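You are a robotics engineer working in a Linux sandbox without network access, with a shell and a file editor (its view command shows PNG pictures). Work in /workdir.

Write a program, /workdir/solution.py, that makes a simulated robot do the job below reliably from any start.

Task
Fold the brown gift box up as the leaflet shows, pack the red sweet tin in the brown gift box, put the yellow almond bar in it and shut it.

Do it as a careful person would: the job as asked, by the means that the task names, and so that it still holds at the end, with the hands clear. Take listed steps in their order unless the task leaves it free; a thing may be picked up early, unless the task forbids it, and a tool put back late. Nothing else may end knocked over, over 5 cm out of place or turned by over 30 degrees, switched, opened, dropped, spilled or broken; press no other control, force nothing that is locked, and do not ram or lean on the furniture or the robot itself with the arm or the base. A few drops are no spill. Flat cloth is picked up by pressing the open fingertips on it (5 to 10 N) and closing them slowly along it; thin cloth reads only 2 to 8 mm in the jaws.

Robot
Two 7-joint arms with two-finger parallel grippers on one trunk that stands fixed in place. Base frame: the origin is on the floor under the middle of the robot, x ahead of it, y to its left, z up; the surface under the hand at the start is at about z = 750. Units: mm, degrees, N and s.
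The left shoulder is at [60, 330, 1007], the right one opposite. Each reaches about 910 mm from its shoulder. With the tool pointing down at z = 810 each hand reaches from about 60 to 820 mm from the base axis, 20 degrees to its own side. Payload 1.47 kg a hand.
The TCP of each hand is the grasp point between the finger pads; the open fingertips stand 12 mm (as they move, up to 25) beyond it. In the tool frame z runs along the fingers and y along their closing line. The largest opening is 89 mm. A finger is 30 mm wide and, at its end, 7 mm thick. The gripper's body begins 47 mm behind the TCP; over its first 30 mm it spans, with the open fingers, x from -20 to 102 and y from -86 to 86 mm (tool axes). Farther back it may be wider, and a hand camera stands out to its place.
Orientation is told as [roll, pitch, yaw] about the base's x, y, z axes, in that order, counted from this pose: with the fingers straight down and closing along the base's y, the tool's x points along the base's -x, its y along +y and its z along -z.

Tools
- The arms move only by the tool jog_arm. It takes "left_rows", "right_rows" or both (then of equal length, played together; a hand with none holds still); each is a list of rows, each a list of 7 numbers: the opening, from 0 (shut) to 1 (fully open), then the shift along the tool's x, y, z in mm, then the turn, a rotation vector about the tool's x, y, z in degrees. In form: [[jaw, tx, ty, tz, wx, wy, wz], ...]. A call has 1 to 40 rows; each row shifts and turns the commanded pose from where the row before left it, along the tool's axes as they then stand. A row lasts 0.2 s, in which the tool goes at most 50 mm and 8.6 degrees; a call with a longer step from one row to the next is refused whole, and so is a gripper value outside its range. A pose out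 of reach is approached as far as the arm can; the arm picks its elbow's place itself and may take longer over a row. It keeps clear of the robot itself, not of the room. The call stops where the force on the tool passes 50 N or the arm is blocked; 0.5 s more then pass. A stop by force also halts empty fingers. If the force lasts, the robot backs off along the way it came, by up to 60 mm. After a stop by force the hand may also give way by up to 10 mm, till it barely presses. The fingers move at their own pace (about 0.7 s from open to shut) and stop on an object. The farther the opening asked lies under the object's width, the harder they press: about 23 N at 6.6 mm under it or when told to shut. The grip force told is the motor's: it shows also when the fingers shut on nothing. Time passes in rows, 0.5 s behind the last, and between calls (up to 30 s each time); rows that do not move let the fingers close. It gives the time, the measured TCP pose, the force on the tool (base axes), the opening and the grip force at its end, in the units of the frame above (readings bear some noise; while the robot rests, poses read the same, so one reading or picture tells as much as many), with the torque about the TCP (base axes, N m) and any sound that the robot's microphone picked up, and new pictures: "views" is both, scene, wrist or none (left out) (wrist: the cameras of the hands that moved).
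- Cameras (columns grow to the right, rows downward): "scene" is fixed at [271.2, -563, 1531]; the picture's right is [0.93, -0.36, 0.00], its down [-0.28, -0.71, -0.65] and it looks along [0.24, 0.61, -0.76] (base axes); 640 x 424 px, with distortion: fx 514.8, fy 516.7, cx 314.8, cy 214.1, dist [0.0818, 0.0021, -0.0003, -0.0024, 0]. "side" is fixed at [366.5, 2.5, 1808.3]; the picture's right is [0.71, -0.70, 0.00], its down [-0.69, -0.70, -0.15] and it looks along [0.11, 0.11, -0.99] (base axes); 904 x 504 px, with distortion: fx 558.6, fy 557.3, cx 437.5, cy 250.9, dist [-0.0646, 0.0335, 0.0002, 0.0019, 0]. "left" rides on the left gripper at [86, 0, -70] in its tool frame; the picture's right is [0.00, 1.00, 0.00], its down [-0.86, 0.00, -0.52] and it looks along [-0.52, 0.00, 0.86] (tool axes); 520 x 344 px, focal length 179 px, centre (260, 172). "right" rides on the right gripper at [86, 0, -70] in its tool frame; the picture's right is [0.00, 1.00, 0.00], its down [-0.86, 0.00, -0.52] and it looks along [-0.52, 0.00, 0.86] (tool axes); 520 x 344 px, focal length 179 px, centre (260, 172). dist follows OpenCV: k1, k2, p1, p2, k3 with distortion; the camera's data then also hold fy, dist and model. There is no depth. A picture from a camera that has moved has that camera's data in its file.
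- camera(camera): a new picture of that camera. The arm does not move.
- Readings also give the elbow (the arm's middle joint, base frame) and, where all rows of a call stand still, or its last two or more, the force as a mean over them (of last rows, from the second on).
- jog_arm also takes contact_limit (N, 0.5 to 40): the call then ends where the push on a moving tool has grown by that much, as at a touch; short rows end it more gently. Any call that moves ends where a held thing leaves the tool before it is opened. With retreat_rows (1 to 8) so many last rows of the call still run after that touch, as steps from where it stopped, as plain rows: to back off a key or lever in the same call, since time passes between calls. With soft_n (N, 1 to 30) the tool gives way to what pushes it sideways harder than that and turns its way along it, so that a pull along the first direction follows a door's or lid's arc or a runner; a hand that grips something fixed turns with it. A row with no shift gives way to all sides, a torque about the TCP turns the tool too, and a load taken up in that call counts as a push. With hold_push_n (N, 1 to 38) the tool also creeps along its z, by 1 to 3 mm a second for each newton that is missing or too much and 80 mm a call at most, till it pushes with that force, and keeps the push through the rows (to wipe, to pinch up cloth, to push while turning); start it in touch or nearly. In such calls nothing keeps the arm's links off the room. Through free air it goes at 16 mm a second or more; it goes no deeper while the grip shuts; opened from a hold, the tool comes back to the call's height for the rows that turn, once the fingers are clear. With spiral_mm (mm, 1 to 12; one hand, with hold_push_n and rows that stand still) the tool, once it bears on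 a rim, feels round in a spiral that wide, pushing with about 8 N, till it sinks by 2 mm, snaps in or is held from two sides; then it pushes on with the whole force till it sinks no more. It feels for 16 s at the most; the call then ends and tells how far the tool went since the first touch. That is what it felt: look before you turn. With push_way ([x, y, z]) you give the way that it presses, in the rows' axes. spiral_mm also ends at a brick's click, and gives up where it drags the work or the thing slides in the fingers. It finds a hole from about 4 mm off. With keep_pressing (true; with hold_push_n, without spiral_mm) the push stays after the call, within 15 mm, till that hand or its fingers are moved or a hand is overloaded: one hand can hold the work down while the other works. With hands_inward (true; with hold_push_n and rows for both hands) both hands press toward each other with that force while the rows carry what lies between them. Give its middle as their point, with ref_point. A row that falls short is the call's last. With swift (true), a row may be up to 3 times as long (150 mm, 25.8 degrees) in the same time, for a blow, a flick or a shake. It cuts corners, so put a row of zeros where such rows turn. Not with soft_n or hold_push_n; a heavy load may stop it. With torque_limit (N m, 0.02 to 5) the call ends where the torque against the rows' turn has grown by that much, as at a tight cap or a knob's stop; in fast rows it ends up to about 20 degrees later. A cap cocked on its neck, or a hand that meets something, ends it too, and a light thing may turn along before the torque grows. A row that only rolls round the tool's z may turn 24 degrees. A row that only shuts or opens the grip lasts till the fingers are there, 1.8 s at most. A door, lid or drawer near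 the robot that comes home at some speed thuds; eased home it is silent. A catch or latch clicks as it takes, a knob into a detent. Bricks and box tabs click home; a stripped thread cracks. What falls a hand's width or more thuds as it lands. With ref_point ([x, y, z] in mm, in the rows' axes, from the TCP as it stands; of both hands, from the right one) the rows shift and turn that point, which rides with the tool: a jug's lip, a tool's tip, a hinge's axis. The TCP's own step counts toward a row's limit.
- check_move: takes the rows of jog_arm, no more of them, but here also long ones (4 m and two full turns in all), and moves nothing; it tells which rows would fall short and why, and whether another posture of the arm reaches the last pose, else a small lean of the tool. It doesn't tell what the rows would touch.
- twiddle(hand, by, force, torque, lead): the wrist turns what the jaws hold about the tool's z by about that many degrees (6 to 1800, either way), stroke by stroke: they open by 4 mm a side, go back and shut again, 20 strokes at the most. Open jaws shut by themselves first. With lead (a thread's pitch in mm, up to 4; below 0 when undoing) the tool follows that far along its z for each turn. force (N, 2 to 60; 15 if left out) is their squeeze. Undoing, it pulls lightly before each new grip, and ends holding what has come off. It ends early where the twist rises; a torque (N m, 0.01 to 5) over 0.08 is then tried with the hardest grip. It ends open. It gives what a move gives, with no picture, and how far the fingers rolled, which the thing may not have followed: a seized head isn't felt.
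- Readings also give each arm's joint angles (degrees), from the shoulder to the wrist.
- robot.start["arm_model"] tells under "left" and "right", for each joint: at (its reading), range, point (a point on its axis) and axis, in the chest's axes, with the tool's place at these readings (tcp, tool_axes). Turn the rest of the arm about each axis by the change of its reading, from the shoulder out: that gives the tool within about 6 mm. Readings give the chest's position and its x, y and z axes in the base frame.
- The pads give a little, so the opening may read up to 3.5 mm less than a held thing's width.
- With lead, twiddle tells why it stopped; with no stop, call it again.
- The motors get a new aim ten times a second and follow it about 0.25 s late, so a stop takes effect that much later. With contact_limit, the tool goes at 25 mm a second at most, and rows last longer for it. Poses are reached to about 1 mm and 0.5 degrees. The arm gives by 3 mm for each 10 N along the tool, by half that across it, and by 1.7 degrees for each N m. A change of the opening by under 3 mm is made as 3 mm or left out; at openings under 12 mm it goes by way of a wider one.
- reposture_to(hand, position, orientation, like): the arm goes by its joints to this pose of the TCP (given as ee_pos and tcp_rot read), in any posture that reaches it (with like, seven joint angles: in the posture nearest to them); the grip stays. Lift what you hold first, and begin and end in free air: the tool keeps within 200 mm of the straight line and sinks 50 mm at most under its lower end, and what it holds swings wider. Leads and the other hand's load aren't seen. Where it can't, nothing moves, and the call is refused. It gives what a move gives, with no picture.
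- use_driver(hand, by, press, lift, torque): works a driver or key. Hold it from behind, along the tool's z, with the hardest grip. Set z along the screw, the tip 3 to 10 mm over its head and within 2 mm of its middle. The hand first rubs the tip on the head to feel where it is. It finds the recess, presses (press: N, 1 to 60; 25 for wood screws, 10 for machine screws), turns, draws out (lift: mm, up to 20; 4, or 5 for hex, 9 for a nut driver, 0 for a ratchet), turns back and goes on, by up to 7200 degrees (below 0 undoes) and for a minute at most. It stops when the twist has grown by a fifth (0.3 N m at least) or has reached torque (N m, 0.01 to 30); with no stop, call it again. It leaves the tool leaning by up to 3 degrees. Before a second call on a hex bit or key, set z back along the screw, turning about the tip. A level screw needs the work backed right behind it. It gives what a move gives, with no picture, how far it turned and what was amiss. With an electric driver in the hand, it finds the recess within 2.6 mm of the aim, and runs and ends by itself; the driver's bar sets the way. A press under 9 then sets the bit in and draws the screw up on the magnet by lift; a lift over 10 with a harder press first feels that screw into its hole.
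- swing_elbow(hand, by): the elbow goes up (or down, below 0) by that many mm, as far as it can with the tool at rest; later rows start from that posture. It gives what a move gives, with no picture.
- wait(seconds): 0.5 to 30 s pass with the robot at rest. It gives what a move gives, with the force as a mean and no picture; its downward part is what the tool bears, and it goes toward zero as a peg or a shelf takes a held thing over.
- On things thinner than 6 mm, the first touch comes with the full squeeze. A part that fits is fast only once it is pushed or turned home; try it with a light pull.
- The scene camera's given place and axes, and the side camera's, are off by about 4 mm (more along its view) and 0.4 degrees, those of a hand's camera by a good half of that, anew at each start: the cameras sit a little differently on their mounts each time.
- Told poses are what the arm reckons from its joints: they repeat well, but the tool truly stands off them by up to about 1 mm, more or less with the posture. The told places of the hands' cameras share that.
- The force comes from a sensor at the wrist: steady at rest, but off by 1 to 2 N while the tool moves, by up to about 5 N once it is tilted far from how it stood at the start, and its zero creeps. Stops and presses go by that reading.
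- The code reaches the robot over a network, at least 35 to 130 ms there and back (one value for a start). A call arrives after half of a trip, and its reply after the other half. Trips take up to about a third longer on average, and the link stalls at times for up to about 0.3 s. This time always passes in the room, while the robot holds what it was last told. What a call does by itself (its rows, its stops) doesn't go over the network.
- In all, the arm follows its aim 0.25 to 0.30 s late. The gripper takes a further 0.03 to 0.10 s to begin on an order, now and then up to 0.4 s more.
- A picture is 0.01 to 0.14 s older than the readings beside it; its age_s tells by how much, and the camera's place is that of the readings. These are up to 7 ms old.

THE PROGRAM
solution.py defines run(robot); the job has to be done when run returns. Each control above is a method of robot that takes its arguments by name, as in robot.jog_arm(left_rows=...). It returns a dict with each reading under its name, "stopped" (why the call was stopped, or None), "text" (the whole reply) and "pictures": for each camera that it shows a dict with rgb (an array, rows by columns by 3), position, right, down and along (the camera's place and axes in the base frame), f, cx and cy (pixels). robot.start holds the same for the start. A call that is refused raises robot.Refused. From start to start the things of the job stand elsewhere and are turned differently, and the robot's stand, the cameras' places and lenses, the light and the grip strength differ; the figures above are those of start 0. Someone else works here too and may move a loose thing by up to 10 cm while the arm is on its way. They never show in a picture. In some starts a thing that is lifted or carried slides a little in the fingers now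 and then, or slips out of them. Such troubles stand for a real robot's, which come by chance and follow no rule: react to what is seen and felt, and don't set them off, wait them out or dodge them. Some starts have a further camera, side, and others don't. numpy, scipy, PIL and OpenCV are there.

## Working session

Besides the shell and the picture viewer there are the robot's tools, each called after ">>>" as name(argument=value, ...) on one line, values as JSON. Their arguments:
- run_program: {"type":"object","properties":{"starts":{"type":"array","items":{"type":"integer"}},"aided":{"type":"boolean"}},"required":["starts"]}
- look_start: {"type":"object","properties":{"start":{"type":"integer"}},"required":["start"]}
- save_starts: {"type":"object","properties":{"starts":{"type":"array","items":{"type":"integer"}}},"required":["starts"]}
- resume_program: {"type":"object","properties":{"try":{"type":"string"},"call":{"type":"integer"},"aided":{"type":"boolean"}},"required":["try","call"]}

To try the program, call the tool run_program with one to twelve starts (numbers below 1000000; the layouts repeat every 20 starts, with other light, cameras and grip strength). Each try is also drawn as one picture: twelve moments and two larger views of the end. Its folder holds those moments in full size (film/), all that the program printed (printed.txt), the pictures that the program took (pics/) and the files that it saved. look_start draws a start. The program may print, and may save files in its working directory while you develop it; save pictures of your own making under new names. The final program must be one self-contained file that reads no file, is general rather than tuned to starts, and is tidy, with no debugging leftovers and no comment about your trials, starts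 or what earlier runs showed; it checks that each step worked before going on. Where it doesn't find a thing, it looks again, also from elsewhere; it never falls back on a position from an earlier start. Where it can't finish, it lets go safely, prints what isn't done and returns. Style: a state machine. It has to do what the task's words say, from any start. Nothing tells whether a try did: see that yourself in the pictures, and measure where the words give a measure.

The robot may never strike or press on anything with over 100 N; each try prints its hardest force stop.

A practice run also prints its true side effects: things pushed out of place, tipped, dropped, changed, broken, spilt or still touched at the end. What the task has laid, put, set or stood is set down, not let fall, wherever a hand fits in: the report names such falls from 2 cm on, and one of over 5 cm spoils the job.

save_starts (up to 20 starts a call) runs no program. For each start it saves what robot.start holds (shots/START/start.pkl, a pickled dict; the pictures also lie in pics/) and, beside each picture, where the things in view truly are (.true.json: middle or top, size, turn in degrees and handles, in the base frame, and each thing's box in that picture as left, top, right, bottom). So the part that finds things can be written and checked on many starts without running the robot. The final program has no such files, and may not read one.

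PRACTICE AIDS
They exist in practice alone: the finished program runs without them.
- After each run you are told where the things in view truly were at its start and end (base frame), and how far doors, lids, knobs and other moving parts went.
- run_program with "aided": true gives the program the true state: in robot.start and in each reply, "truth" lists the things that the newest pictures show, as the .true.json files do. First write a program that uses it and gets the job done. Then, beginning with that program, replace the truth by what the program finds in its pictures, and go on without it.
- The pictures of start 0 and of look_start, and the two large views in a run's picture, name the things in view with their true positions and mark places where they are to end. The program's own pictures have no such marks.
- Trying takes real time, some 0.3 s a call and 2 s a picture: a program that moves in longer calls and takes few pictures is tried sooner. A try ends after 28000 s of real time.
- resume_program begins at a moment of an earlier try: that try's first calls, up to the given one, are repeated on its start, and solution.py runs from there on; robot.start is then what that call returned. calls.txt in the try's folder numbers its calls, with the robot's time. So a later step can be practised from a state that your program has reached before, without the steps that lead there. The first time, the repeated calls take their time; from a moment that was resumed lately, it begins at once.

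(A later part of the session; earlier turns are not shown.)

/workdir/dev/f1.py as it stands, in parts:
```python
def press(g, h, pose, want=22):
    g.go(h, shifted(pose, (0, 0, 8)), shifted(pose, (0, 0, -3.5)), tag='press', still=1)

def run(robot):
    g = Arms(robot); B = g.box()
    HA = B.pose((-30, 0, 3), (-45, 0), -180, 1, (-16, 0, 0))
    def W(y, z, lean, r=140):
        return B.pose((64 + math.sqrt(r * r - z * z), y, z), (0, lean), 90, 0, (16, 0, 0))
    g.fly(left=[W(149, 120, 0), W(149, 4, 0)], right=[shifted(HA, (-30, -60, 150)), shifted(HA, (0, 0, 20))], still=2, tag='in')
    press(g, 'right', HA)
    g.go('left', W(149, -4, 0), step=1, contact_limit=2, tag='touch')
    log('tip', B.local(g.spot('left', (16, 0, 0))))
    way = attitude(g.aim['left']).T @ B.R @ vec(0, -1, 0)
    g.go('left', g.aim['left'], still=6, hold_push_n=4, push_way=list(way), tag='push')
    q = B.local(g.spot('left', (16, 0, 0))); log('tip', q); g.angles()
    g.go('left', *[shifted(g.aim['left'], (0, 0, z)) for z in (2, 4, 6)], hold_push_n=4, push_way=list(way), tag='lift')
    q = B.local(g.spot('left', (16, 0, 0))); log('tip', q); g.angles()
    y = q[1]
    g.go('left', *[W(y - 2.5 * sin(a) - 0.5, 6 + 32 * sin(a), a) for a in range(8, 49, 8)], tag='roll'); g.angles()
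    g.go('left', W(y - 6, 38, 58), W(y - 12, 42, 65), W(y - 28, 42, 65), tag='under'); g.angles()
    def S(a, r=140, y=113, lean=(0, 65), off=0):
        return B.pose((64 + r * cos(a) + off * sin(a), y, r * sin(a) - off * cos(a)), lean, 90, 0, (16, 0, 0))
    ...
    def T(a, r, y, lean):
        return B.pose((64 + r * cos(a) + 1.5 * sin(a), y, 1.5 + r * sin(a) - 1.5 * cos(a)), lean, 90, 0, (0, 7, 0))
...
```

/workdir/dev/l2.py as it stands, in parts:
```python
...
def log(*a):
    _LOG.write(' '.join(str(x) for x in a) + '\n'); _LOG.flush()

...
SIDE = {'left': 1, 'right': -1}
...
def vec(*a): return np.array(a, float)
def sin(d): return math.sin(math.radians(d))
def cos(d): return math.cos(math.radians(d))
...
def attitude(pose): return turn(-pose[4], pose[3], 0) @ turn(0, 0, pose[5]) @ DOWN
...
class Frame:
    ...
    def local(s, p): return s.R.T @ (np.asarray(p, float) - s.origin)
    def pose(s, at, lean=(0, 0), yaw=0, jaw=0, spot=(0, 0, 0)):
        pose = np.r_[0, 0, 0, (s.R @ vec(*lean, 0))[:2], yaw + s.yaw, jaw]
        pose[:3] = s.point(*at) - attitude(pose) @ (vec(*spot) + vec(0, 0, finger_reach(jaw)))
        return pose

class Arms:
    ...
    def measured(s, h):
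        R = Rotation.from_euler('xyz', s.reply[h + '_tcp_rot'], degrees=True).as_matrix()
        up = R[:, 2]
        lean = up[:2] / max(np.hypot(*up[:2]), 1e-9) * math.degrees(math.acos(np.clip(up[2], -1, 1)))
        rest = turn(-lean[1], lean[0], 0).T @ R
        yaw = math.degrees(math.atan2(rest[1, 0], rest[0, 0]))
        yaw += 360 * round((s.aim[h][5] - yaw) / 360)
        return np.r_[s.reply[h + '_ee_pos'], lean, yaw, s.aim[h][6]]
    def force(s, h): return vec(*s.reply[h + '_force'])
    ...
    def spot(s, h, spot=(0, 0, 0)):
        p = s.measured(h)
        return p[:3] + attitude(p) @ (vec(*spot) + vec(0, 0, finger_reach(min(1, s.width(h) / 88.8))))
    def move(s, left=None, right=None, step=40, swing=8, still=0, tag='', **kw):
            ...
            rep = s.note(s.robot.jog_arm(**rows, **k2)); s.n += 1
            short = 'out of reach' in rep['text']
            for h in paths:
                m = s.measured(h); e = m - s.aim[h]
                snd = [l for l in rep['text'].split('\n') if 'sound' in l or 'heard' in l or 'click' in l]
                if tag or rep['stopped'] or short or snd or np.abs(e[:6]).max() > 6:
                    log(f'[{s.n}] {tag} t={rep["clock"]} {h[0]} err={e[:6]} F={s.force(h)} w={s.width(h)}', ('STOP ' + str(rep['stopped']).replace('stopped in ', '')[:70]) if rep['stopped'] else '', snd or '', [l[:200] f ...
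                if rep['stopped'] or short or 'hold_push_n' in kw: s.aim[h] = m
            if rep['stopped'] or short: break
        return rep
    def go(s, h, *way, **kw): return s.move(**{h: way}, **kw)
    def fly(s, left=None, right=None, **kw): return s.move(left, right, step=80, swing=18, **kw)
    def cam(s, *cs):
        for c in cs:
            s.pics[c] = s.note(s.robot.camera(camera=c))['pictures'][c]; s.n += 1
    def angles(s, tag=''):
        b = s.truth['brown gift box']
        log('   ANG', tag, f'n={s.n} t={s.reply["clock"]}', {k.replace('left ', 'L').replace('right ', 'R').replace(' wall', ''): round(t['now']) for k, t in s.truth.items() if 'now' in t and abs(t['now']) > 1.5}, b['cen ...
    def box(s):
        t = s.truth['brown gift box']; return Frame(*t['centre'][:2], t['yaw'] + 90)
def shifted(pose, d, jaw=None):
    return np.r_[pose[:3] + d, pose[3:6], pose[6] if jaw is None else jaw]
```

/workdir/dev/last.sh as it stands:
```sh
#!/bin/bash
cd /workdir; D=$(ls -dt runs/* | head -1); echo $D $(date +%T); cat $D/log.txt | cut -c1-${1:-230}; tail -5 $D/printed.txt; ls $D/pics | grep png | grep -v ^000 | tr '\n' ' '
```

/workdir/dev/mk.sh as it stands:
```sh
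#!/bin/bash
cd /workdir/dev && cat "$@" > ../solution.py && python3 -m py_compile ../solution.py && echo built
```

>>> run_program(starts=[0], aided=true)

```text
start 0: the program ran to its end; ended at 37 s after 22 calls; force stops 0; side effects: none; picture: runs/014_start0/film.png
truly, at the start (base frame, mm): brown gift box middle [467.0, 54.0, 751.0], turned -83.0 degrees; red sweet tin middle [487.0, 353.0, 760.0], turned -94.0 degrees; brown gift box inside top [471.0, 54.0, 753.0], turned -83.0 degrees; yellow almond bar middle [494.0, -253.0, 759.0], turned -91.0 degrees; brown gift box left inner wall middle [442.0, 251.0, 751.0], turned to 0.0 degrees (shut 90.0, open 0.0); brown gift box left wall top middle [447.0, 217.0, 751.0], turned to 0.0 degrees (shut 90.0, open 0.0); brown gift box left outer wall middle [451.0, 183.0, 751.0], turned to 0.0 degrees (shut 90.0, open 0.0); brown gift box left front ear middle [358.0, 165.0, 751.0], turned to -0.0 degrees (shut 90.0, open 0.0); brown gift box left back ear middle [545.0, 188.0, 751.0], turned to 0.0 degrees (shut 90.0, open 0.0); brown gift box right front ear middle [388.0, -80.0, 751.0], turned to -0.0 degrees (shut 90.0, open 0.0); brown gift box front wall middle [372.0, 42.0, 751.0], turned to 0.0 degrees (shut 90.0, open 0.0); brown gift box right outer wall middle [482.0, -75.0, 751.0], turned to 0.0 degrees (shut 90.0, open 0.0); brown gift box right wall top middle [487.0, -110.0, 751.0], turned to 0.0 degrees (shut 90.0, open 0.0); brown gift box right inner wall middle [491.0, -144.0, 751.0], turned to 0.0 degrees (shut 90.0, open 0.0); brown gift box back wall middle [562.0, 65.0, 751.0], turned to -0.0 degrees (shut 90.0, open 0.0); brown gift box left lid wing middle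 [643.0, 187.0, 751.0], turned to 0.0 degrees (shut 90.0, open 0.0)
truly, at the end (base frame, mm): brown gift box middle [466.0, 52.0, 752.0], turned -85.0 degrees; red sweet tin middle [487.0, 353.0, 760.0], turned -94.0 degrees; brown gift box inside top [470.0, 53.0, 753.0], turned -85.0 degrees; yellow almond bar middle [494.0, -253.0, 759.0], turned -91.0 degrees; brown gift box right inner wall middle [484.0, -146.0, 752.0], turned to 0.0 degrees (shut 90.0, open 0.0); brown gift box right wall top middle [481.0, -112.0, 752.0], turned to -0.0 degrees (shut 90.0, open 0.0); brown gift box right outer wall middle [478.0, -77.0, 752.0], turned to 0.0 degrees (shut 90.0, open 0.0); brown gift box right back ear middle [571.0, -62.0, 752.0], turned to 0.0 degrees (shut 90.0, open 0.0); brown gift box right front ear middle [383.0, -79.0, 752.0], turned to 0.0 degrees (shut 90.0, open 0.0); brown gift box left back ear middle [549.0, 184.0, 752.0], turned to 0.0 degrees (shut 90.0, open 0.0); brown gift box left lid wing middle [646.0, 179.0, 752.0], turned to 0.2 degrees (shut 90.0, open 0.0); brown gift box left inner wall middle [448.0, 251.0, 752.0], turned to -0.0 degrees (shut 90.0, open 0.0); brown gift box left wall top middle [451.0, 217.0, 752.0], turned to -0.0 degrees (shut 90.0, open 0.0); brown gift box left outer wall middle [455.0, 182.0, 752.0], turned to 0.0 degrees (shut 90.0, open 0.0); brown gift box right lid wing middle [666.0, -41.0, 752.0], turned to 0.0 degrees (shut 90.0, open 0.0); lid middle [785.0, 325.0, 849.0], turned -75.0 degrees
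truly, parts that move: brown gift box left inner wall turns from 90 (shut) to 0 (open) degrees: 0 at the start, 0 to 0 on the way, -0 at the end; brown gift box left wall top turns from 90 (shut) to 0 (open) degrees: 0 at the start, 0 to 0 on the way, -0 at the end; brown gift box left outer wall turns from 90 (shut) to 0 (open) degrees: 0 at the start, 0 to 0 on the way, 0 at the end; brown gift box left front ear turns from 90 (shut) to 0 (open) degrees: -0 at the start, -0 to -0 on the way, 0 at the end; brown gift box left back ear turns from 90 (shut) to 0 (open) degrees: 0 at the start, 0 to 0 on the way, 0 at the end; brown gift box right front ear turns from 90 (shut) to 0 (open) degrees: -0 at the start, -0 to -0 on the way, 0 at the end; brown gift box front wall turns from 90 (shut) to 0 (open) degrees: 0 at the start, 0 to 0 on the way, 0 at the end; brown gift box right outer wall turns from 90 (shut) to 0 (open) degrees: 0 at the start, 0 to 0 on the way, 0 at the end
```

```bash
cd /workdir; dev/last.sh
```

```text
runs/014_start0 18:06:04
[1] in t=4.5 l err=[-0.  -0.5 -0.2  0.   0.  -0.1] F=[-0.6  0.   0.3] w=0.0   
[1] in t=4.5 r err=[ 0.2  0.1 -0.  -0.   0.2 -0.1] F=[-0.2  0.1 -0.6] w=88.8   
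[2] press t=5.8 r err=[ 0.7  0.3  2.8 -0.1  0.1 -0.2] F=[-2.4 -0.8  6.5] w=89.1   
[3] touch t=7.6 l err=[-0.1 -0.3  4.   0.   0.  -0.1] F=[-1.1  0.   1.2] w=0.0 STOP row 6 (left hand): the force on the tool changed by as much as was ask  
tip [203.8 148.7   0. ]
[4] push t=9.7 l err=[  1.9 -15.   -0.1   0.   -0.1  -0.1] F=[-0.7  0.3  0.3] w=0.0   
tip [203.8 133.6  -0.1]
   ANG  n=4 t=9.7 {} [466.0, 52.0, 751.0] 6.0 0
[5] lift t=11.0 l err=[ 1.3 -5.9 -0.1 -0.   0.1  0.1] F=[-0.6 -0.3  0. ] w=0.0   
tip [204.4 127.6   5.8]
   ANG  n=5 t=11.0 {} [466.0, 52.0, 752.0] 5.0 0
[6] roll t=13.2 l err=[-0.3  0.8 -0.1 -0.  -0.1  0.2] F=[-3.   1.8  1.7] w=0.0   
   ANG  n=6 t=13.2 {} [466.0, 52.0, 752.0] 5.0 0
[7] under t=14.6 l err=[-0.6  0.6 -0.1  0.  -0.2 -0. ] F=[-4.3  2.1  2.5] w=0.0   
   ANG  n=7 t=14.6 {} [466.0, 52.0, 752.0] 5.0 0
[8] sweep t=17.1 l err=[-1.2  0.5 -0.3 -0.1 -0.3 -0. ] F=[-4.7  2.   3. ] w=0.0   
   ANG  n=8 t=17.1 {} [466.0, 52.0, 752.0] 5.0 0
[10] back t=19.2 l err=[-0.7  0.2 -0.2  0.2 -0.1 -0.2] F=[-4.2  2.6  2.3] w=0.0   
   ANG  n=10 t=19.2 {} [466.0, 52.0, 752.0] 5.0 0
[11] up t=20.2 r err=[ 0.9 -0.2  2.7 -0.  -0.   0. ] F=[ 0.   0.4 -0.6] w=88.8   
[12] over t=23.1 r err=[-0.4 -0.5  2.7 -0.5 -0.2 -0.2] F=[ 0.7  0.5 -0.1] w=44.7   
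[13] press t=24.3 r err=[-0.  -0.4  3.1 -0.2 -0.1 -0.2] F=[0.9 0.5 0.2] w=44.7   
[14] sweep t=26.4 l err=[-0.8  0.8  0.5 -0.1 -0.3 -0. ] F=[-3.7  2.   2.4] w=0.0   
   ANG  n=14 t=26.4 {} [466.0, 52.0, 752.0] 5.0 0
[[ 0.1 -1.   0. ]
 [-1.  -0.1  0. ]
 [ 0.   0.  -1. ]]
[15] down t=29.1 l err=[-0.5  0.   0.1 -0.2  0.   0. ] F=[-1.2  0.3  0.4] w=0.0   
   ANG  n=15 t=29.1 {} [466.0, 52.0, 752.0] 5.0 0
[16] fold 130 t=30.1 l err=[-0.7  0.8  0.4  0.2  0.1  0.1] F=[-0.3  0.4  0.6] w=0.0   
   ANG  n=16 t=30.1 {} [466.0, 52.0, 752.0] 5.0 0
[17] fold 140 t=31.0 l err=[-1.1  0.3 -0.5  0.2  0.1 -0. ] F=[-0.9  0.4  0.8] w=0.0   
   ANG  n=17 t=31.0 {} [466.0, 52.0, 752.0] 5.0 0
[18] fold 146 t=31.8 l err=[-0.4  0.9  0.2  0.2  0.1 -0. ] F=[-0.5  0.6  0.4] w=0.0   
   ANG  n=18 t=31.8 {} [466.0, 52.0, 752.0] 5.0 0
[19] fold 152 t=32.7 l err=[-0.6  0.8  0.3  0.3  0.2 -0. ] F=[-0.8  0.5  0.3] w=0.0   
   ANG  n=19 t=32.7 {} [466.0, 52.0, 752.0] 5.0 0
[21] free t=36.5 l err=[-0.7  0.1  0.5 -0.1  0.2  0.1] F=[-3.4  1.7  2.5] w=0.0   
   ANG  n=21 t=36.5 {} [466.0, 52.0, 752.0] 5.0 0
   ANG  n=22 t=36.5 {} [466.0, 52.0, 752.0] 5.0 0
012_scene.png 025_scene.png 027_scene.png 
```

```bash
cd /workdir; python3 - <<'E'
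s=open('dev/f1.py').read()
s=s.replace('''    g.go(h, shifted(pose, (0, 0, 8)), shifted(pose, (0, 0, -3.5)), tag='press', still=1)
''','''    g.go(h, shifted(pose, (0, 0, 8)), shifted(pose, (0, 0, 1)))
    g.go(h, g.aim[h], still=3, hold_push_n=30, keep_pressing=True, push_way=list(attitude(pose).T @ vec(0, 0, -1)), tag='press')
''')
s=s.replace("""    press(g, 'right', HA)
""","""    g.go('right', shifted(HA, (0, 0, -5)), still=1, tag='t1')
    g.go('right', shifted(HA, (0, 0, -5)), still=1, tag='t2')
    g.go('right', shifted(HA, (0, 0, -6)), still=1, tag='t3')
    g.go('right', shifted(HA, (0, 0, 10)), still=1, tag='t4'); g.aim['right'] = g.measured('right')
    press(g, 'right', HA)
""")
s=s.replace("""    def S(a,""","""    if g.truth['back wall']['now'] < 8: return
    def S(a,""")
open('dev/f1.py','w').write(s)
E
dev/mk.sh l2.py f1.py
```

```text
built
```

>>> run_program(starts=[0], aided=true)

```text
start 0: the program ran to its end; ended at 21 s after 12 calls; force stops 0; side effects: gift box is still touched; picture: runs/015_start0/film.png
truly, at the start (base frame, mm): brown gift box middle [467.0, 54.0, 751.0], turned -83.0 degrees; red sweet tin middle [487.0, 353.0, 760.0], turned -94.0 degrees; brown gift box inside top [471.0, 54.0, 753.0], turned -83.0 degrees; yellow almond bar middle [494.0, -253.0, 759.0], turned -91.0 degrees; brown gift box left inner wall middle [442.0, 251.0, 751.0], turned to 0.0 degrees (shut 90.0, open 0.0); brown gift box left wall top middle [447.0, 217.0, 751.0], turned to 0.0 degrees (shut 90.0, open 0.0); brown gift box left outer wall middle [451.0, 183.0, 751.0], turned to 0.0 degrees (shut 90.0, open 0.0); brown gift box left front ear middle [358.0, 165.0, 751.0], turned to -0.0 degrees (shut 90.0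, open 0.0); brown gift box left back ear middle [545.0, 188.0, 751.0], turned to 0.0 degrees (shut 90.0, open 0.0); brown gift box right front ear middle [388.0, -80.0, 751.0], turned to -0.0 degrees (shut 90.0, open 0.0); brown gift box front wall middle [372.0, 42.0, 751.0], turned to 0.0 degrees (shut 90.0, open 0.0); brown gift box right outer wall middle [482.0, -75.0, 751.0], turned to 0.0 degrees (shut 90.0, open 0.0); brown gift box right wall top middle [487.0, -110.0, 751.0], turned to 0.0 degrees (shut 90.0, open 0.0); brown gift box right inner wall middle [491.0, -144.0, 751.0], turned to 0.0 degrees (shut 90.0, open 0.0); brown gift box back wall middle [562.0, 65.0, 751.0], turned to -0.0 degrees (shut 90.0, open 0.0); brown gift box left lid wing middle [643.0, 187.0, 751.0], turned to 0.0 degrees (shut 90.0, open 0.0)
truly, at the end (base frame, mm): brown gift box middle [468.0, 54.0, 751.0], turned -83.0 degrees; red sweet tin middle [487.0, 353.0, 760.0], turned -94.0 degrees; brown gift box inside top [472.0, 55.0, 753.0], turned -83.0 degrees; yellow almond bar middle [494.0, -253.0, 759.0], turned -91.0 degrees; brown gift box left lid wing middle [645.0, 186.0, 752.0], turned to 0.2 degrees (shut 90.0, open 0.0); brown gift box front wall middle [374.0, 43.0, 752.0], turned to 0.0 degrees (shut 90.0, open 0.0); brown gift box left back ear middle [548.0, 188.0, 752.0], turned to 0.0 degrees (shut 90.0, open 0.0); brown gift box back wall middle [563.0, 65.0, 752.0], turned to 0.0 degrees (shut 90.0, open 0.0); brown gift box right outer wall middle [483.0, -75.0, 752.0], turned to 0.0 degrees (shut 90.0, open 0.0); brown gift box left outer wall middle [453.0, 183.0, 752.0], turned to 0.0 degrees (shut 90.0, open 0.0); brown gift box right front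 ear middle [389.0, -80.0, 752.0], turned to 0.0 degrees (shut 90.0, open 0.0); brown gift box left front ear middle [360.0, 166.0, 752.0], turned to 0.0 degrees (shut 90.0, open 0.0); brown gift box lid middle [657.0, 76.0, 752.0], turned to -0.0 degrees (shut 90.0, open 0.0); brown gift box tuck flap middle [746.0, 86.0, 751.0], turned to 0.0 degrees (shut 90.0, open 0.0); brown gift box right wall top middle [487.0, -110.0, 752.0], turned to -0.0 degrees (shut 90.0, open 0.0); brown gift box left wall top middle [449.0, 218.0, 752.0], turned to 0.0 degrees (shut 90.0, open 0.0)
truly, parts that move: brown gift box left inner wall turns from 90 (shut) to 0 (open) degrees: 0 at the start, 0 to 0 on the way, 0 at the end; brown gift box left wall top turns from 90 (shut) to 0 (open) degrees: 0 at the start, 0 to 0 on the way, 0 at the end; brown gift box left outer wall turns from 90 (shut) to 0 (open) degrees: 0 at the start, 0 to 0 on the way, 0 at the end; brown gift box left front ear turns from 90 (shut) to 0 (open) degrees: -0 at the start, -0 to -0 on the way, 0 at the end; brown gift box left back ear turns from 90 (shut) to 0 (open) degrees: 0 at the start, 0 to 0 on the way, 0 at the end; brown gift box right front ear turns from 90 (shut) to 0 (open) degrees: -0 at the start, -0 to -0 on the way, 0 at the end; brown gift box front wall turns from 90 (shut) to 0 (open) degrees: 0 at the start, 0 to 0 on the way, 0 at the end; brown gift box right outer wall turns from 90 (shut) to 0 (open) degrees: 0 at the start, 0 to 0 on the way, 0 at the end
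```

```bash
cd /workdir; dev/last.sh
```

```text
runs/015_start0 18:14:34
[1] in t=4.5 l err=[-0.  -0.5 -0.2  0.   0.  -0.1] F=[-0.6  0.   0.3] w=0.0   
[1] in t=4.5 r err=[ 0.2  0.1 -0.  -0.   0.2 -0.1] F=[-0.2  0.1 -0.6] w=88.8   
[2] t1 t=5.5 r err=[ 0.8  1.1  4.3 -0.2  0.  -0.2] F=[-1.2 -0.1  7.8] w=89.1   
[3] t2 t=6.6 r err=[ 0.8  1.1  4.3 -0.2  0.  -0.2] F=[-1.2 -0.2  7.9] w=89.1   
[4] t3 t=7.7 r err=[ 0.8  1.1  5.2 -0.2  0.  -0.2] F=[-2.3 -0.8 10.4] w=89.1   
[5] t4 t=8.8 r err=[ 0.4  0.6 -0.2 -0.  -0.   0. ] F=[ 0.2  0.2 -0.4] w=88.8   
[7] press t=11.3 r err=[ 0.4  0.4 -2.1 -0.4  0.2 -0.3] F=[-8.7 -4.5 31.3] w=89.1   
[8] touch t=13.4 l err=[-1.  -0.2  4.1  0.   0.  -0.2] F=[-0.8 -0.2  0.1] w=0.0 STOP row 7 (left hand): the force on the tool changed by as much as was ask  
tip [202.9 148.9   0.1]
[9] push t=15.5 l err=[ 1.8 -9.   0.   0.  -0.3  0.1] F=[-1.7  3.3  2.1] w=0.0   
tip [203.6 139.9   0. ]
   ANG  n=9 t=15.5 {} [468.0, 54.0, 751.0] 7.0 0
[10] lift t=16.7 l err=[ 0.7 -0.4 -1.7  0.  -0.1  0.1] F=[ 0.4  3.9 -0.4] w=0.0   
tip [204.2 139.4   4.3]
   ANG  n=10 t=16.7 {'Llid wing': 4} [468.0, 54.0, 751.0] 7.0 0
[11] roll t=19.6 l err=[ 0.6 -1.9  0.1 -0.   0.6 -0.2] F=[-3.   1.9  2.5] w=0.0   
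   ANG  n=11 t=19.6 {} [468.0, 54.0, 751.0] 7.0 0
[12] under t=21.2 l err=[ 0.2 -1.9  0.8  0.2  0.4 -0.2] F=[-4.3  2.3  2.5] w=0.0   
   ANG  n=12 t=21.2 {} [468.0, 54.0, 751.0] 7.0 0
```

```bash
cd /workdir; cut -c1-150 runs/015_start0/calls.txt; python3 - <<'E'
s=open('dev/l2.py').read()
s=s.replace("""            if rep['stopped'] or short: break
""","""            if rep['stopped']: s.aim = {h: s.measured(h) for h in SIDE}
            if rep['stopped'] or short: break
""")
open('dev/l2.py','w').write(s)
E
cat > dev/f2.py <<'E'

def run(robot):
    g = Arms(robot); B = Frame(468, 54, 7)
    def W(y, z, lean, r=140):
        return B.pose((64 + math.sqrt(r * r - z * z), y, z), (0, lean), 90, 0, (16, 0, 0))
    def show(tag):
        q = B.local(g.spot('left', (16, 0, 0))); T = g.truth
        log('  ', tag, 'tip', q, 'F', B.R.T @ g.force('left'), 'wing', T['left lid wing']['now'], 'back', T['back wall']['now'], 'wingz', T['left lid wing']['centre'][2])
        return q
    def push(N): return dict(hold_push_n=N, push_way=list(attitude(g.aim['left']).T @ B.R @ vec(0, -1, 0)))
    def begin(N):
        g.go('left', W(147, 3, 0), still=1); g.aim['left'] = g.measured('left')
        g.go('left', W(147, 0.2, 0), still=5, **push(N))
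        return show('pushed')[1]
    def end():
        q = B.local(g.spot('left', (16, 0, 0)))
        g.fly(left=[shifted(g.aim['left'], B.R @ vec(0, 160 - q[1], 3)), W(160, 30, 0)])
        show('end')
    log('V3'); y = begin(4)
    for z in (5, 10, 15, 20, 25):
        g.go('left', W(y, z, 0), step=2.5, **push(4)); y = show(z)[1]
    end()
    log('V2'); y = begin(4)
    for a in (0, 8, 16, 24, 32, 40):
        g.go('left', W(y, 5 + 33 * sin(a), a), step=2.5, **push(4)); y = show(a)[1]
    end()
    log('V1'); y = begin(5)
    g.go('left', W(y, 4, 0), *[W(y, 5 + 33 * sin(a), a) for a in range(0, 41, 4)], **push(5)); show('rolled')
    end()
E
dev/mk.sh l2.py f2.py
```

```text
1 4.5 s jog_arm
2 5.5 s jog_arm
3 6.6 s jog_arm
4 7.7 s jog_arm
5 8.8 s jog_arm
6 9.9 s jog_arm
7 11.3 s jog_arm
8 13.4 s jog_arm
9 15.5 s jog_arm
10 16.7 s jog_arm
11 19.6 s jog_arm
12 21.2 s jog_arm
built
```

>>> resume_program(try="015_start0", call=7, aided=true)

```text
start 0: the program ran to its end; ended at 43 s after 21 calls; force stops 0; side effects: gift box is still touched; picture: runs/016_start0/film.png
truly, at the start (base frame, mm): brown gift box middle [467.0, 54.0, 751.0], turned -83.0 degrees; red sweet tin middle [487.0, 353.0, 760.0], turned -94.0 degrees; brown gift box inside top [471.0, 54.0, 753.0], turned -83.0 degrees; yellow almond bar middle [494.0, -253.0, 759.0], turned -91.0 degrees; brown gift box left inner wall middle [442.0, 251.0, 751.0], turned to 0.0 degrees (shut 90.0, open 0.0); brown gift box left wall top middle [447.0, 217.0, 751.0], turned to 0.0 degrees (shut 90.0, open 0.0); brown gift box left outer wall middle [451.0, 183.0, 751.0], turned to 0.0 degrees (shut 90.0, open 0.0); brown gift box left front ear middle [358.0, 165.0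, 751.0], turned to -0.0 degrees (shut 90.0, open 0.0); brown gift box left back ear middle [545.0, 188.0, 751.0], turned to 0.0 degrees (shut 90.0, open 0.0); brown gift box right front ear middle [388.0, -80.0, 751.0], turned to -0.0 degrees (shut 90.0, open 0.0); brown gift box front wall middle [372.0, 42.0, 751.0], turned to 0.0 degrees (shut 90.0, open 0.0); brown gift box right outer wall middle [482.0, -75.0, 751.0], turned to 0.0 degrees (shut 90.0, open 0.0); brown gift box right wall top middle [487.0, -110.0, 751.0], turned to 0.0 degrees (shut 90.0, open 0.0); brown gift box right inner wall middle [491.0, -144.0, 751.0], turned to 0.0 degrees (shut 90.0, open 0.0); brown gift box back wall middle [562.0, 65.0, 751.0], turned to -0.0 degrees (shut 90.0, open 0.0); brown gift box left lid wing middle [643.0, 187.0, 751.0], turned to 0.0 degrees (shut 90.0, open 0.0)
truly, at the end (base frame, mm): brown gift box middle [470.0, 54.0, 751.0], turned -84.0 degrees; red sweet tin middle [487.0, 353.0, 760.0], turned -94.0 degrees; brown gift box inside top [474.0, 54.0, 753.0], turned -84.0 degrees; yellow almond bar middle [494.0, -253.0, 759.0], turned -91.0 degrees; brown gift box front wall middle [375.0, 44.0, 752.0], turned to 0.0 degrees (shut 90.0, open 0.0); brown gift box left lid wing middle [648.0, 183.0, 753.0], turned to 2.7 degrees (shut 90.0, open 0.0); brown gift box left back ear middle [551.0, 187.0, 752.0], turned to 0.0 degrees (shut 90.0, open 0.0); brown gift box back wall middle [565.0, 64.0, 752.0], turned to 0.0 degrees (shut 90.0, open 0.0); brown gift box right outer wall middle [483.0, -75.0, 752.0], turned to 0.0 degrees (shut 90.0, open 0.0); brown gift box left outer wall middle [456.0, 183.0, 752.0], turned to 0.0 degrees (shut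 90.0, open 0.0); brown gift box right front ear middle [389.0, -79.0, 752.0], turned to 0.0 degrees (shut 90.0, open 0.0); brown gift box left front ear middle [363.0, 167.0, 752.0], turned to 0.0 degrees (shut 90.0, open 0.0); carob jar middle [785.0, 325.0, 801.0], turned -75.0 degrees; brown gift box right wall top middle [487.0, -110.0, 752.0], turned to -0.0 degrees (shut 90.0, open 0.0); lid middle [785.0, 325.0, 849.0], turned -75.0 degrees; brown gift box left wall top middle [453.0, 218.0, 752.0], turned to -0.0 degrees (shut 90.0, open 0.0)
truly, parts that move: brown gift box left inner wall turns from 90 (shut) to 0 (open) degrees: 0 at the start, 0 to 0 on the way, 0 at the end; brown gift box left wall top turns from 90 (shut) to 0 (open) degrees: 0 at the start, 0 to 0 on the way, -0 at the end; brown gift box left outer wall turns from 90 (shut) to 0 (open) degrees: 0 at the start, 0 to 0 on the way, 0 at the end; brown gift box left front ear turns from 90 (shut) to 0 (open) degrees: -0 at the start, -0 to -0 on the way, 0 at the end; brown gift box left back ear turns from 90 (shut) to 0 (open) degrees: 0 at the start, 0 to 0 on the way, 0 at the end; brown gift box right front ear turns from 90 (shut) to 0 (open) degrees: -0 at the start, -0 to -0 on the way, 0 at the end; brown gift box front wall turns from 90 (shut) to 0 (open) degrees: 0 at the start, 0 to 0 on the way, 0 at the end; brown gift box right outer wall turns from 90 (shut) to 0 (open) degrees: 0 at the start, 0 to 0 on the way, 0 at the end
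```

```bash
cd /workdir; dev/last.sh
```

```text
runs/016_start0 18:18:16
V3
[2]  t=14.3 l err=[ 1.9 -7.  -0.2  0.  -0.3  0.4] F=[-0.3  2.7  0. ] w=0.0   
   pushed tip [205.1 139.9  -0.1] F [0.  2.7 0. ] wing 0.0 back 0.0 wingz 752.0
   5 tip [204.9 139.7   4.5] F [ 1.9  3.7 -0.2] wing 3.5 back 0.4 wingz 754.0
   10 tip [203.2 139.4  10.2] F [ 1.   3.9 -0.9] wing 5.3 back 1.4 wingz 757.0
   15 tip [201.9 135.6  16.3] F [ 0.1 -0.   0.5] wing 0.4 back 0.0 wingz 752.0
   20 tip [202.6 131.5  20.1] F [-0.6 -0.1 -0.5] wing 0.4 back 0.0 wingz 752.0
   25 tip [201.9 125.6  25.1] F [-0.4 -0.6  0. ] wing 0.4 back 0.0 wingz 752.0
   end tip [200.6 160.   28.6] F [-0.1 -0.1  0.3] wing 0.4 back 0.0 wingz 752.0
V2
[10]  t=25.3 l err=[ 1.2 -8.  -0.3  0.  -0.4 -0.2] F=[-0.7  3.9  0.4] w=0.0   
   pushed tip [204.1 139.   -0.2] F [-0.2  4.   0.4] wing 0.0 back -0.0 wingz 752.0
   0 tip [204.7 138.7   4.7] F [ 0.9  3.9 -0.3] wing 3.8 back 0.5 wingz 754.0
   8 tip [204.4 137.8  10. ] F [1.  4.8 0. ] wing 6.5 back 1.1 wingz 757.0
   16 tip [203.4 137.5  15.1] F [1.2 5.4 0.6] wing 8.3 back 1.9 wingz 760.0
   24 tip [201.  134.5  17.8] F [-1.4  0.8  1.3] wing 0.0 back 0.0 wingz 752.0
   32 tip [202.2 132.8  23.1] F [-1.8  1.3  1.5] wing 0.0 back 0.0 wingz 752.0
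   40 tip [201.9 129.3  26.8] F [-2.3  1.7  1.6] wing 0.0 back 0.0 wingz 752.0
   end tip [200.3 162.8  30.2] F [-0.3 -0.4  0.2] wing 0.0 back 0.0 wingz 752.0
V1
[19]  t=37.9 l err=[ 2.5 -9.4  0.1  0.3 -0.3  0.1] F=[-0.6  5.2  0.6] w=0.0   
   pushed tip [205.2 137.4   0.2] F [0.  5.2 0.6] wing -0.0 back -0.0 wingz 752.0
   rolled tip [203.5 133.1  28.2] F [-0.6  6.   1.7] wing 19.3 back 2.4 wingz 767.0
   end tip [198.3 156.8  29. ] F [-0.5  0.1 -0.3] wing 2.7 back 0.0 wingz 753.0ls: cannot access 'runs/016_start0/pics': No such file or directory
```

```bash
cd /workdir
cat > dev/m1.py <<'E'

def press(g, h, pose, force=30):
    g.go(h, shifted(pose, (0, 0, 2)))
    g.go(h, g.aim[h], still=3, hold_push_n=force, keep_pressing=True, push_way=list(attitude(pose).T @ vec(0, 0, -1)))

def lift(g, h, d):
    g.aim[h] = g.measured(h)
    g.go(h, shifted(g.aim[h], d))
    g.aim[h] = g.measured(h)

def pry(g, h, B, edge, out, yaw, lead, push, lean=44):
    edge, out = vec(*edge), vec(*out)
    def at(d, z, a): return B.pose((*(edge + d * out), z), a * out, yaw, 0, (lead, 0, 0))
    for attempt in range(4):
        g.move(**{h: [at(6, 25, 0), at(6, 3, 0)]})
        g.go(h, at(6, -4, 0), step=1, contact_limit=2)
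        q = B.local(g.spot(h, (lead, 0, 0))); z = q[2]; d = (q[:2] - edge) @ out
        way = list(attitude(g.aim[h]).T @ B.R @ vec(*-out, 0))
        g.go(h, *[at(d, z, 0)] * 5, at(d, z + 3, 0), *[at(d, z + 4 + 33 * sin(a), a) for a in np.linspace(0, lean, 8)[1:]], hold_push_n=push, push_way=way)
        q = B.local(g.spot(h, (lead, 0, 0))); d = (q[:2] - edge) @ out
        log('  pry', attempt, 'z0', round(z, 1), 'd', round(d, 1), 'tip', q, 'F', B.R.T @ g.force(h)); g.angles()
        if max(g.truth['front wall' if out[0] else 'left lid wing']['now'], 0) > 6: return q
        g.fly(**{h: [at(15, 40, 10)]})
    raise SystemError

def walls(g):
    B = g.box()
    HC = B.pose((-20, -35, 3), jaw=1)
    def F(a, r, lean, y=72): return B.pose((-64 - r * cos(a) - 1.5 * sin(a), y, 1.5 + r * sin(a) - 1.5 * cos(a)), (-lean, 0), 0, 0, (-16, 0, 0))
    g.fly(left=[B.pose((-135, 72, 150), spot=(-16, 0, 0)), B.pose((-133, 72, 25), spot=(-16, 0, 0))], right=[shifted(HC, (0, 0, 150)), shifted(HC, (0, 0, 20))], still=1, tag='in')
    press(g, 'right', HC)
    pry(g, 'left', B, (-127, 72), (-1, 0), 0, -16, 7)
    g.go('left', F(36, 56, 45), F(48, 52, 45), *[F(a, 52, 45) for a in (60, 72, 84, 96)], tag='front up'); g.angles()
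    def W(y, z, lean, r=140): return B.pose((64 + math.sqrt(r * r - z * z), y, z), (0, lean), 90, 0, (16, 0, 0))
    g.go('left', shifted(F(96, 52, 45), B.R @ vec(-50, 0, 15)))
    g.fly(left=[B.pose((-60, 200, 110), (0, 10), 30), B.pose((150, 190, 80), (0, 5), 90), W(147, 25, 0)], tag='to wing')
    B = g.box()
    q = pry(g, 'left', B, (204, 141), (0, 1), 90, 16, 5)
    g.go('left', W(q[1] - 4, 38, 56), W(q[1] - 10, 44, 65), W(113, 46, 65), tag='under'); g.angles()
    def S(a, r=140, y=113, lean=(0, 65), off=0):
        return B.pose((64 + r * cos(a) + off * sin(a), y, r * sin(a) - off * cos(a)), lean, 90, 0, (16, 0, 0))
    g.go('left', *[S(a, off=a / 4.5) for a in range(28, 101, 12)], tag='sweep'); g.angles()
    g.go('left', *[S(a, off=a / 4.5) for a in range(85, 30, -15)], tag='back'); g.angles()
    B = g.box()
    HB = B.pose((0, -200, 3), (0, -45), -90, 1, (-16, 0, 0))
    lift(g, 'right', (0, 0, 50))
    g.fly(right=[B.pose((0, -170, 70), (0, -25), -70, 1), shifted(HB, (0, 0, 20))], still=1, tag='over')
    press(g, 'right', HB)
    def T(a, r, y, lean):
        return B.pose((64 + r * cos(a) + 1.5 * sin(a), y, 1.5 + r * sin(a) - 1.5 * cos(a)), lean, 90, 0, (0, 7, 0))
    g.go('left', *[S(a, off=a / 4.5) for a in range(52, 101, 12)], tag='sweep'); g.angles()
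    g.go('left', T(105, 120, 100, (22, 50)), T(112, 90, 75, (25, 35)), T(120, 52, 50, (18, 20)), tag='down'); g.angles()
    for a in (135, 145, 155):
        g.go('left', T(a, 52, 50, (12, 12)), tag=f'fold {a}', step=10); g.angles()
    g.fly(left=[T(130, 52, 50, (18, 20)), T(115, 70, 75, (25, 35)), T(105, 120, 100, (22, 50)), S(95, off=20), S(80, off=20), S(68, off=20), S(68, y=190, off=20)], tag='free'); g.angles()
    g.fly(left=[B.pose((-120, 200, 120), (-20, 20), 30), B.pose((-140, 30, 70), (-45, 0), 0, 0, (-16, 0, 0)), B.pose((-140, 30, 30), (-45, 0), 0, 0, (-16, 0, 0))], tag='to front')
    B = g.box()
    g.go('left', *[F(a, 52, 45, 30) for a in (35, 50, 65, 80, 95, 110)], F(122, 52, 40, 30), tag='front'); g.angles()
    for a in (135, 145, 155):
        g.go('left', F(a, 52, 170 - a, 30), tag=f'fold {a}', step=10); g.angles()
    g.go('left', F(130, 56, 35, 30), F(105, 56, 35, 30), F(80, 56, 35, 30), shifted(F(60, 56, 35, 30), (0, 0, 20))); g.angles('end')

def run(robot):
    g = Arms(robot)
    try:
        walls(g)
    except SystemError: pass
    g.cam('scene'); g.angles()
E
dev/mk.sh l2.py m1.py; cat > dev/logs.sh <<'E'
#!/bin/bash
cd /workdir; N=$(ls -d runs/* | tail -1 | sed 's/_start.*//'); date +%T
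for D in ${N}_start*; do echo == $D; cat $D/log.txt | grep -E "${2:-.}" | cut -c1-${1:-210}; tail -4 $D/printed.txt; done
E
chmod +x dev/logs.sh
```

```text
built
```

>>> run_program(starts=[0,15,3], aided=true)

```text
start 0: the program ran to its end; ended at 34 s after 20 calls; force stops 0; side effects: gift box is still touched; picture: runs/017_start0/film.png
truly, at the start (base frame, mm): brown gift box middle [467.0, 54.0, 751.0], turned -83.0 degrees; red sweet tin middle [487.0, 353.0, 760.0], turned -94.0 degrees; brown gift box inside top [471.0, 54.0, 753.0], turned -83.0 degrees; yellow almond bar middle [494.0, -253.0, 759.0], turned -91.0 degrees; brown gift box left inner wall middle [442.0, 251.0, 751.0], turned to 0.0 degrees (shut 90.0, open 0.0); brown gift box left wall top middle [447.0, 217.0, 751.0], turned to 0.0 degrees (shut 90.0, open 0.0); brown gift box left outer wall middle [451.0, 183.0, 751.0], turned to 0.0 degrees (shut 90.0, open 0.0); brown gift box left front ear middle [358.0, 165.0, 751.0], turned to -0.0 degrees (shut 90.0, open 0.0); brown gift box left back ear middle [545.0, 188.0, 751.0], turned to 0.0 degrees (shut 90.0, open 0.0); brown gift box right front ear middle [388.0, -80.0, 751.0], turned to -0.0 degrees (shut 90.0, open 0.0); brown gift box front wall middle [372.0, 42.0, 751.0], turned to 0.0 degrees (shut 90.0, open 0.0); brown gift box right outer wall middle [482.0, -75.0, 751.0], turned to 0.0 degrees (shut 90.0, open 0.0); brown gift box right wall top middle [487.0, -110.0, 751.0], turned to 0.0 degrees (shut 90.0, open 0.0); brown gift box right inner wall middle [491.0, -144.0, 751.0], turned to 0.0 degrees (shut 90.0, open 0.0); brown gift box back wall middle [562.0, 65.0, 751.0], turned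 to -0.0 degrees (shut 90.0, open 0.0); brown gift box left lid wing middle [643.0, 187.0, 751.0], turned to 0.0 degrees (shut 90.0, open 0.0)
truly, at the end (base frame, mm): brown gift box middle [474.0, 57.0, 751.0], turned -85.0 degrees; red sweet tin middle [487.0, 353.0, 760.0], turned -94.0 degrees; brown gift box inside top [478.0, 57.0, 753.0], turned -85.0 degrees; yellow almond bar middle [494.0, -253.0, 759.0], turned -91.0 degrees; brown gift box front wall middle [379.0, 48.0, 752.0], turned to 0.0 degrees (shut 90.0, open 0.0); brown gift box right outer wall middle [486.0, -73.0, 752.0], turned to 0.1 degrees (shut 90.0, open 0.0); brown gift box left front ear middle [369.0, 171.0, 752.0], turned to 0.0 degrees (shut 90.0, open 0.0); brown gift box right front ear middle [392.0, -75.0, 752.0], turned to 0.0 degrees (shut 90.0, open 0.0); brown gift box back wall middle [570.0, 65.0, 752.0], turned to 0.0 degrees (shut 90.0, open 0.0); brown gift box right wall top middle [489.0, -107.0, 752.0], turned to -0.0 degrees (shut 90.0, open 0.0); brown gift box right back ear middle [579.0, -58.0, 752.0], turned to 0.0 degrees (shut 90.0, open 0.0); brown gift box right inner wall middle [492.0, -142.0, 752.0], turned to -0.0 degrees (shut 90.0, open 0.0); brown gift box left outer wall middle [462.0, 186.0, 751.0], turned to 0.0 degrees (shut 90.0, open 0.0); brown gift box left back ear middle [557.0, 188.0, 752.0], turned to 0.0 degrees (shut 90.0, open 0.0); brown gift box left wall top middle [459.0, 221.0, 752.0], turned to 0.0 degrees (shut 90.0, open 0.0); brown gift box lid middle [663.0, 74.0, 752.0], turned to -0.0 degrees (shut 90.0, open 0.0)
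truly, parts that move: brown gift box left inner wall turns from 90 (shut) to 0 (open) degrees: 0 at the start, 0 to 0 on the way, 0 at the end; brown gift box left wall top turns from 90 (shut) to 0 (open) degrees: 0 at the start, 0 to 0 on the way, 0 at the end; brown gift box left outer wall turns from 90 (shut) to 0 (open) degrees: 0 at the start, 0 to 0 on the way, 0 at the end; brown gift box left front ear turns from 90 (shut) to 0 (open) degrees: -0 at the start, -0 to -0 on the way, 0 at the end; brown gift box left back ear turns from 90 (shut) to 0 (open) degrees: 0 at the start, 0 to 0 on the way, 0 at the end; brown gift box right front ear turns from 90 (shut) to 0 (open) degrees: -0 at the start, -0 to -0 on the way, 0 at the end; brown gift box front wall turns from 90 (shut) to 0 (open) degrees: 0 at the start, 0 to 1 on the way, 0 at the end; brown gift box right outer wall turns from 90 (shut) to 0 (open) degrees: 0 at the start, 0 to 0.1 on the way, 0.1 at the end

start 15: the program ran to its end; ended at 33 s after 20 calls; force stops 0; side effects: gift box is still touched; picture: runs/017_start15/film.png
truly, at the start (base frame, mm): brown gift box middle [563.0, -23.0, 751.0], turned -60.0 degrees; red sweet tin middle [607.0, 266.0, 760.0], turned -86.0 degrees; brown gift box inside top [567.0, -21.0, 753.0], turned -60.0 degrees; yellow almond bar middle [600.0, -362.0, 759.0], turned -86.0 degrees; brown gift box front wall middle [481.0, -70.0, 751.0], turned to 0.0 degrees (shut 90.0, open 0.0); brown gift box right front ear middle [543.0, -177.0, 751.0], turned to -0.0 degrees (shut 90.0, open 0.0); brown gift box left inner wall middle [464.0, 150.0, 751.0], turned to 0.0 degrees (shut 90.0, open 0.0); brown gift box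 left wall top middle [481.0, 120.0, 751.0], turned to 0.0 degrees (shut 90.0, open 0.0); brown gift box right outer wall middle [628.0, -135.0, 751.0], turned to 0.0 degrees (shut 90.0, open 0.0); brown gift box left outer wall middle [498.0, 90.0, 751.0], turned to 0.0 degrees (shut 90.0, open 0.0); brown gift box left front ear middle [420.0, 37.0, 751.0], turned to -0.0 degrees (shut 90.0, open 0.0); brown gift box right wall top middle [646.0, -166.0, 751.0], turned to 0.0 degrees (shut 90.0, open 0.0); brown gift box left back ear middle [583.0, 131.0, 751.0], turned to 0.0 degrees (shut 90.0, open 0.0); brown gift box right inner wall middle [663.0, -195.0, 751.0], turned to 0.0 degrees (shut 90.0, open 0.0); brown gift box back wall middle [646.0, 25.0, 751.0], turned to -0.0 degrees (shut 90.0, open 0.0); brown gift box right back ear middle [707.0, -83.0, 751.0], turned to 0.0 degrees (shut 90.0, open 0.0)
truly, at the end (base frame, mm): brown gift box middle [572.0, -19.0, 751.0], turned -62.0 degrees; red sweet tin middle [607.0, 266.0, 760.0], turned -86.0 degrees; brown gift box inside top [576.0, -17.0, 753.0], turned -62.0 degrees; yellow almond bar middle [600.0, -362.0, 759.0], turned -86.0 degrees; brown gift box front wall middle [488.0, -64.0, 752.0], turned to 0.0 degrees (shut 90.0, open 0.0); brown gift box right outer wall middle [633.0, -134.0, 752.0], turned to 0.1 degrees (shut 90.0, open 0.0); brown gift box left front ear middle [431.0, 46.0, 752.0], turned to 0.0 degrees (shut 90.0, open 0.0); brown gift box right front ear middle [547.0, -172.0, 752.0], turned to 0.0 degrees (shut 90.0, open 0.0); brown gift box back wall middle [657.0, 26.0, 752.0], turned to 0.0 degrees (shut 90.0, open 0.0); brown gift box right wall top middle [649.0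, -165.0, 752.0], turned to -0.0 degrees (shut 90.0, open 0.0); brown gift box right back ear middle [713.0, -84.0, 752.0], turned to 0.0 degrees (shut 90.0, open 0.0); brown gift box right inner wall middle [665.0, -195.0, 752.0], turned to -0.0 degrees (shut 90.0, open 0.0); brown gift box left outer wall middle [511.0, 96.0, 752.0], turned to 0.0 degrees (shut 90.0, open 0.0); brown gift box left back ear middle [598.0, 134.0, 752.0], turned to 0.0 degrees (shut 90.0, open 0.0); brown gift box left wall top middle [495.0, 127.0, 752.0], turned to -0.0 degrees (shut 90.0, open 0.0); brown gift box lid middle [740.0, 70.0, 752.0], turned to -0.0 degrees (shut 90.0, open 0.0)
truly, parts that move: brown gift box front wall turns from 90 (shut) to 0 (open) degrees: 0 at the start, 0 to 1.2 on the way, 0 at the end; brown gift box right front ear turns from 90 (shut) to 0 (open) degrees: -0 at the start, -0 to -0 on the way, 0 at the end; brown gift box left inner wall turns from 90 (shut) to 0 (open) degrees: 0 at the start, 0 to 0 on the way, -0 at the end; brown gift box left wall top turns from 90 (shut) to 0 (open) degrees: 0 at the start, 0 to 0 on the way, -0 at the end; brown gift box right outer wall turns from 90 (shut) to 0 (open) degrees: 0 at the start, 0 to 0.1 on the way, 0.1 at the end; brown gift box left outer wall turns from 90 (shut) to 0 (open) degrees: 0 at the start, 0 to 0 on the way, 0 at the end; brown gift box left front ear turns from 90 (shut) to 0 (open) degrees: -0 at the start, -0 to -0 on the way, 0 at the end; brown gift box right wall top turns from 90 (shut) to 0 (open) degrees: 0 at the start, 0 to 0 on the way, -0 at the end

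start 3: the program ran to its end; ended at 26 s after 20 calls; force stops 0; side effects: gift box is still touched; picture: runs/017_start3/film.png
truly, at the start (base frame, mm): brown gift box middle [572.0, -99.0, 751.0], turned -94.0 degrees; red sweet tin middle [595.0, 208.0, 760.0], turned -88.0 degrees; brown gift box inside top [576.0, -99.0, 753.0], turned -94.0 degrees; yellow almond bar middle [600.0, -410.0, 759.0], turned -90.0 degrees; brown gift box left front ear middle [487.0, 31.0, 751.0], turned to -0.0 degrees (shut 90.0, open 0.0); brown gift box right front ear middle [470.0, -215.0, 751.0], turned to -0.0 degrees (shut 90.0, open 0.0); brown gift box left inner wall middle [586.0, 100.0, 751.0], turned to 0.0 degrees (shut 90.0, open 0.0); brown gift box left wall top middle [584.0, 66.0, 751.0], turned to 0.0 degrees (shut 90.0, open 0.0); brown gift box right inner wall middle [559.0, -297.0, 751.0], turned to 0.0 degrees (shut 90.0, open 0.0); brown gift box left outer wall middle [581.0, 31.0, 751.0], turned to 0.0 degrees (shut 90.0, open 0.0); brown gift box right wall top middle [561.0, -263.0, 751.0], turned to 0.0 degrees (shut 90.0, open 0.0); brown gift box right outer wall middle [564.0, -228.0, 751.0], turned to 0.0 degrees (shut 90.0, open 0.0); brown gift box front wall middle [477.0, -92.0, 751.0], turned to 0.0 degrees (shut 90.0, open 0.0); brown gift box left back ear middle [675.0, 18.0, 751.0], turned to 0.0 degrees (shut 90.0, open 0.0); brown gift box right back ear middle [658.0, -228.0, 751.0], turned to 0.0 degrees (shut 90.0, open 0.0); brown gift box back wall middle [668.0, -105.0, 751.0], turned to -0.0 degrees (shut 90.0, open 0.0)
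truly, at the end (base frame, mm): brown gift box middle [576.0, -98.0, 751.0], turned -94.0 degrees; red sweet tin middle [595.0, 208.0, 760.0], turned -88.0 degrees; brown gift box inside top [580.0, -99.0, 753.0], turned -94.0 degrees; yellow almond bar middle [600.0, -410.0, 759.0], turned -90.0 degrees; brown gift box front wall middle [482.0, -91.0, 752.0], turned to 0.8 degrees (shut 90.0, open 0.0); brown gift box left front ear middle [492.0, 32.0, 752.0], turned to 0.0 degrees (shut 90.0, open 0.0); brown gift box right outer wall middle [567.0, -228.0, 752.0], turned to 0.0 degrees (shut 90.0, open 0.0); brown gift box right front ear middle [473.0, -215.0, 752.0], turned to 0.0 degrees (shut 90.0, open 0.0); brown gift box back wall middle [672.0, -106.0, 751.0], turned to -0.0 degrees (shut 90.0, open 0.0); brown gift box right wall top middle [564.0, -263.0, 752.0], turned to -0.0 degrees (shut 90.0, open 0.0); brown gift box right back ear middle [661.0, -229.0, 752.0], turned to 0.0 degrees (shut 90.0, open 0.0); brown gift box right inner wall middle [561.0, -297.0, 752.0], turned to -0.0 degrees (shut 90.0, open 0.0); brown gift box left outer wall middle [586.0, 31.0, 752.0], turned to 0.0 degrees (shut 90.0, open 0.0); brown gift box left wall top middle [589.0, 66.0, 752.0], turned to -0.0 degrees (shut 90.0, open 0.0); brown gift box left back ear middle [680.0, 18.0, 752.0], turned to 0.0 degrees (shut 90.0, open 0.0); brown gift box left inner wall middle [591.0, 100.0, 752.0], turned to -0.0 degrees (shut 90.0, open 0.0)
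truly, parts that move: brown gift box left front ear turns from 90 (shut) to 0 (open) degrees: -0 at the start, -0 to -0 on the way, 0 at the end; brown gift box right front ear turns from 90 (shut) to 0 (open) degrees: -0 at the start, -0 to -0 on the way, 0 at the end; brown gift box left inner wall turns from 90 (shut) to 0 (open) degrees: 0 at the start, 0 to 0 on the way, -0 at the end; brown gift box left wall top turns from 90 (shut) to 0 (open) degrees: 0 at the start, 0 to 0 on the way, -0 at the end; brown gift box right inner wall turns from 90 (shut) to 0 (open) degrees: 0 at the start, 0 to 0 on the way, -0 at the end; brown gift box left outer wall turns from 90 (shut) to 0 (open) degrees: 0 at the start, 0 to 0 on the way, 0 at the end; brown gift box right wall top turns from 90 (shut) to 0 (open) degrees: 0 at the start, 0 to 0 on the way, -0 at the end; brown gift box right outer wall turns from 90 (shut) to 0 (open) degrees: 0 at the start, 0 to 0 on the way, 0 at the end
```

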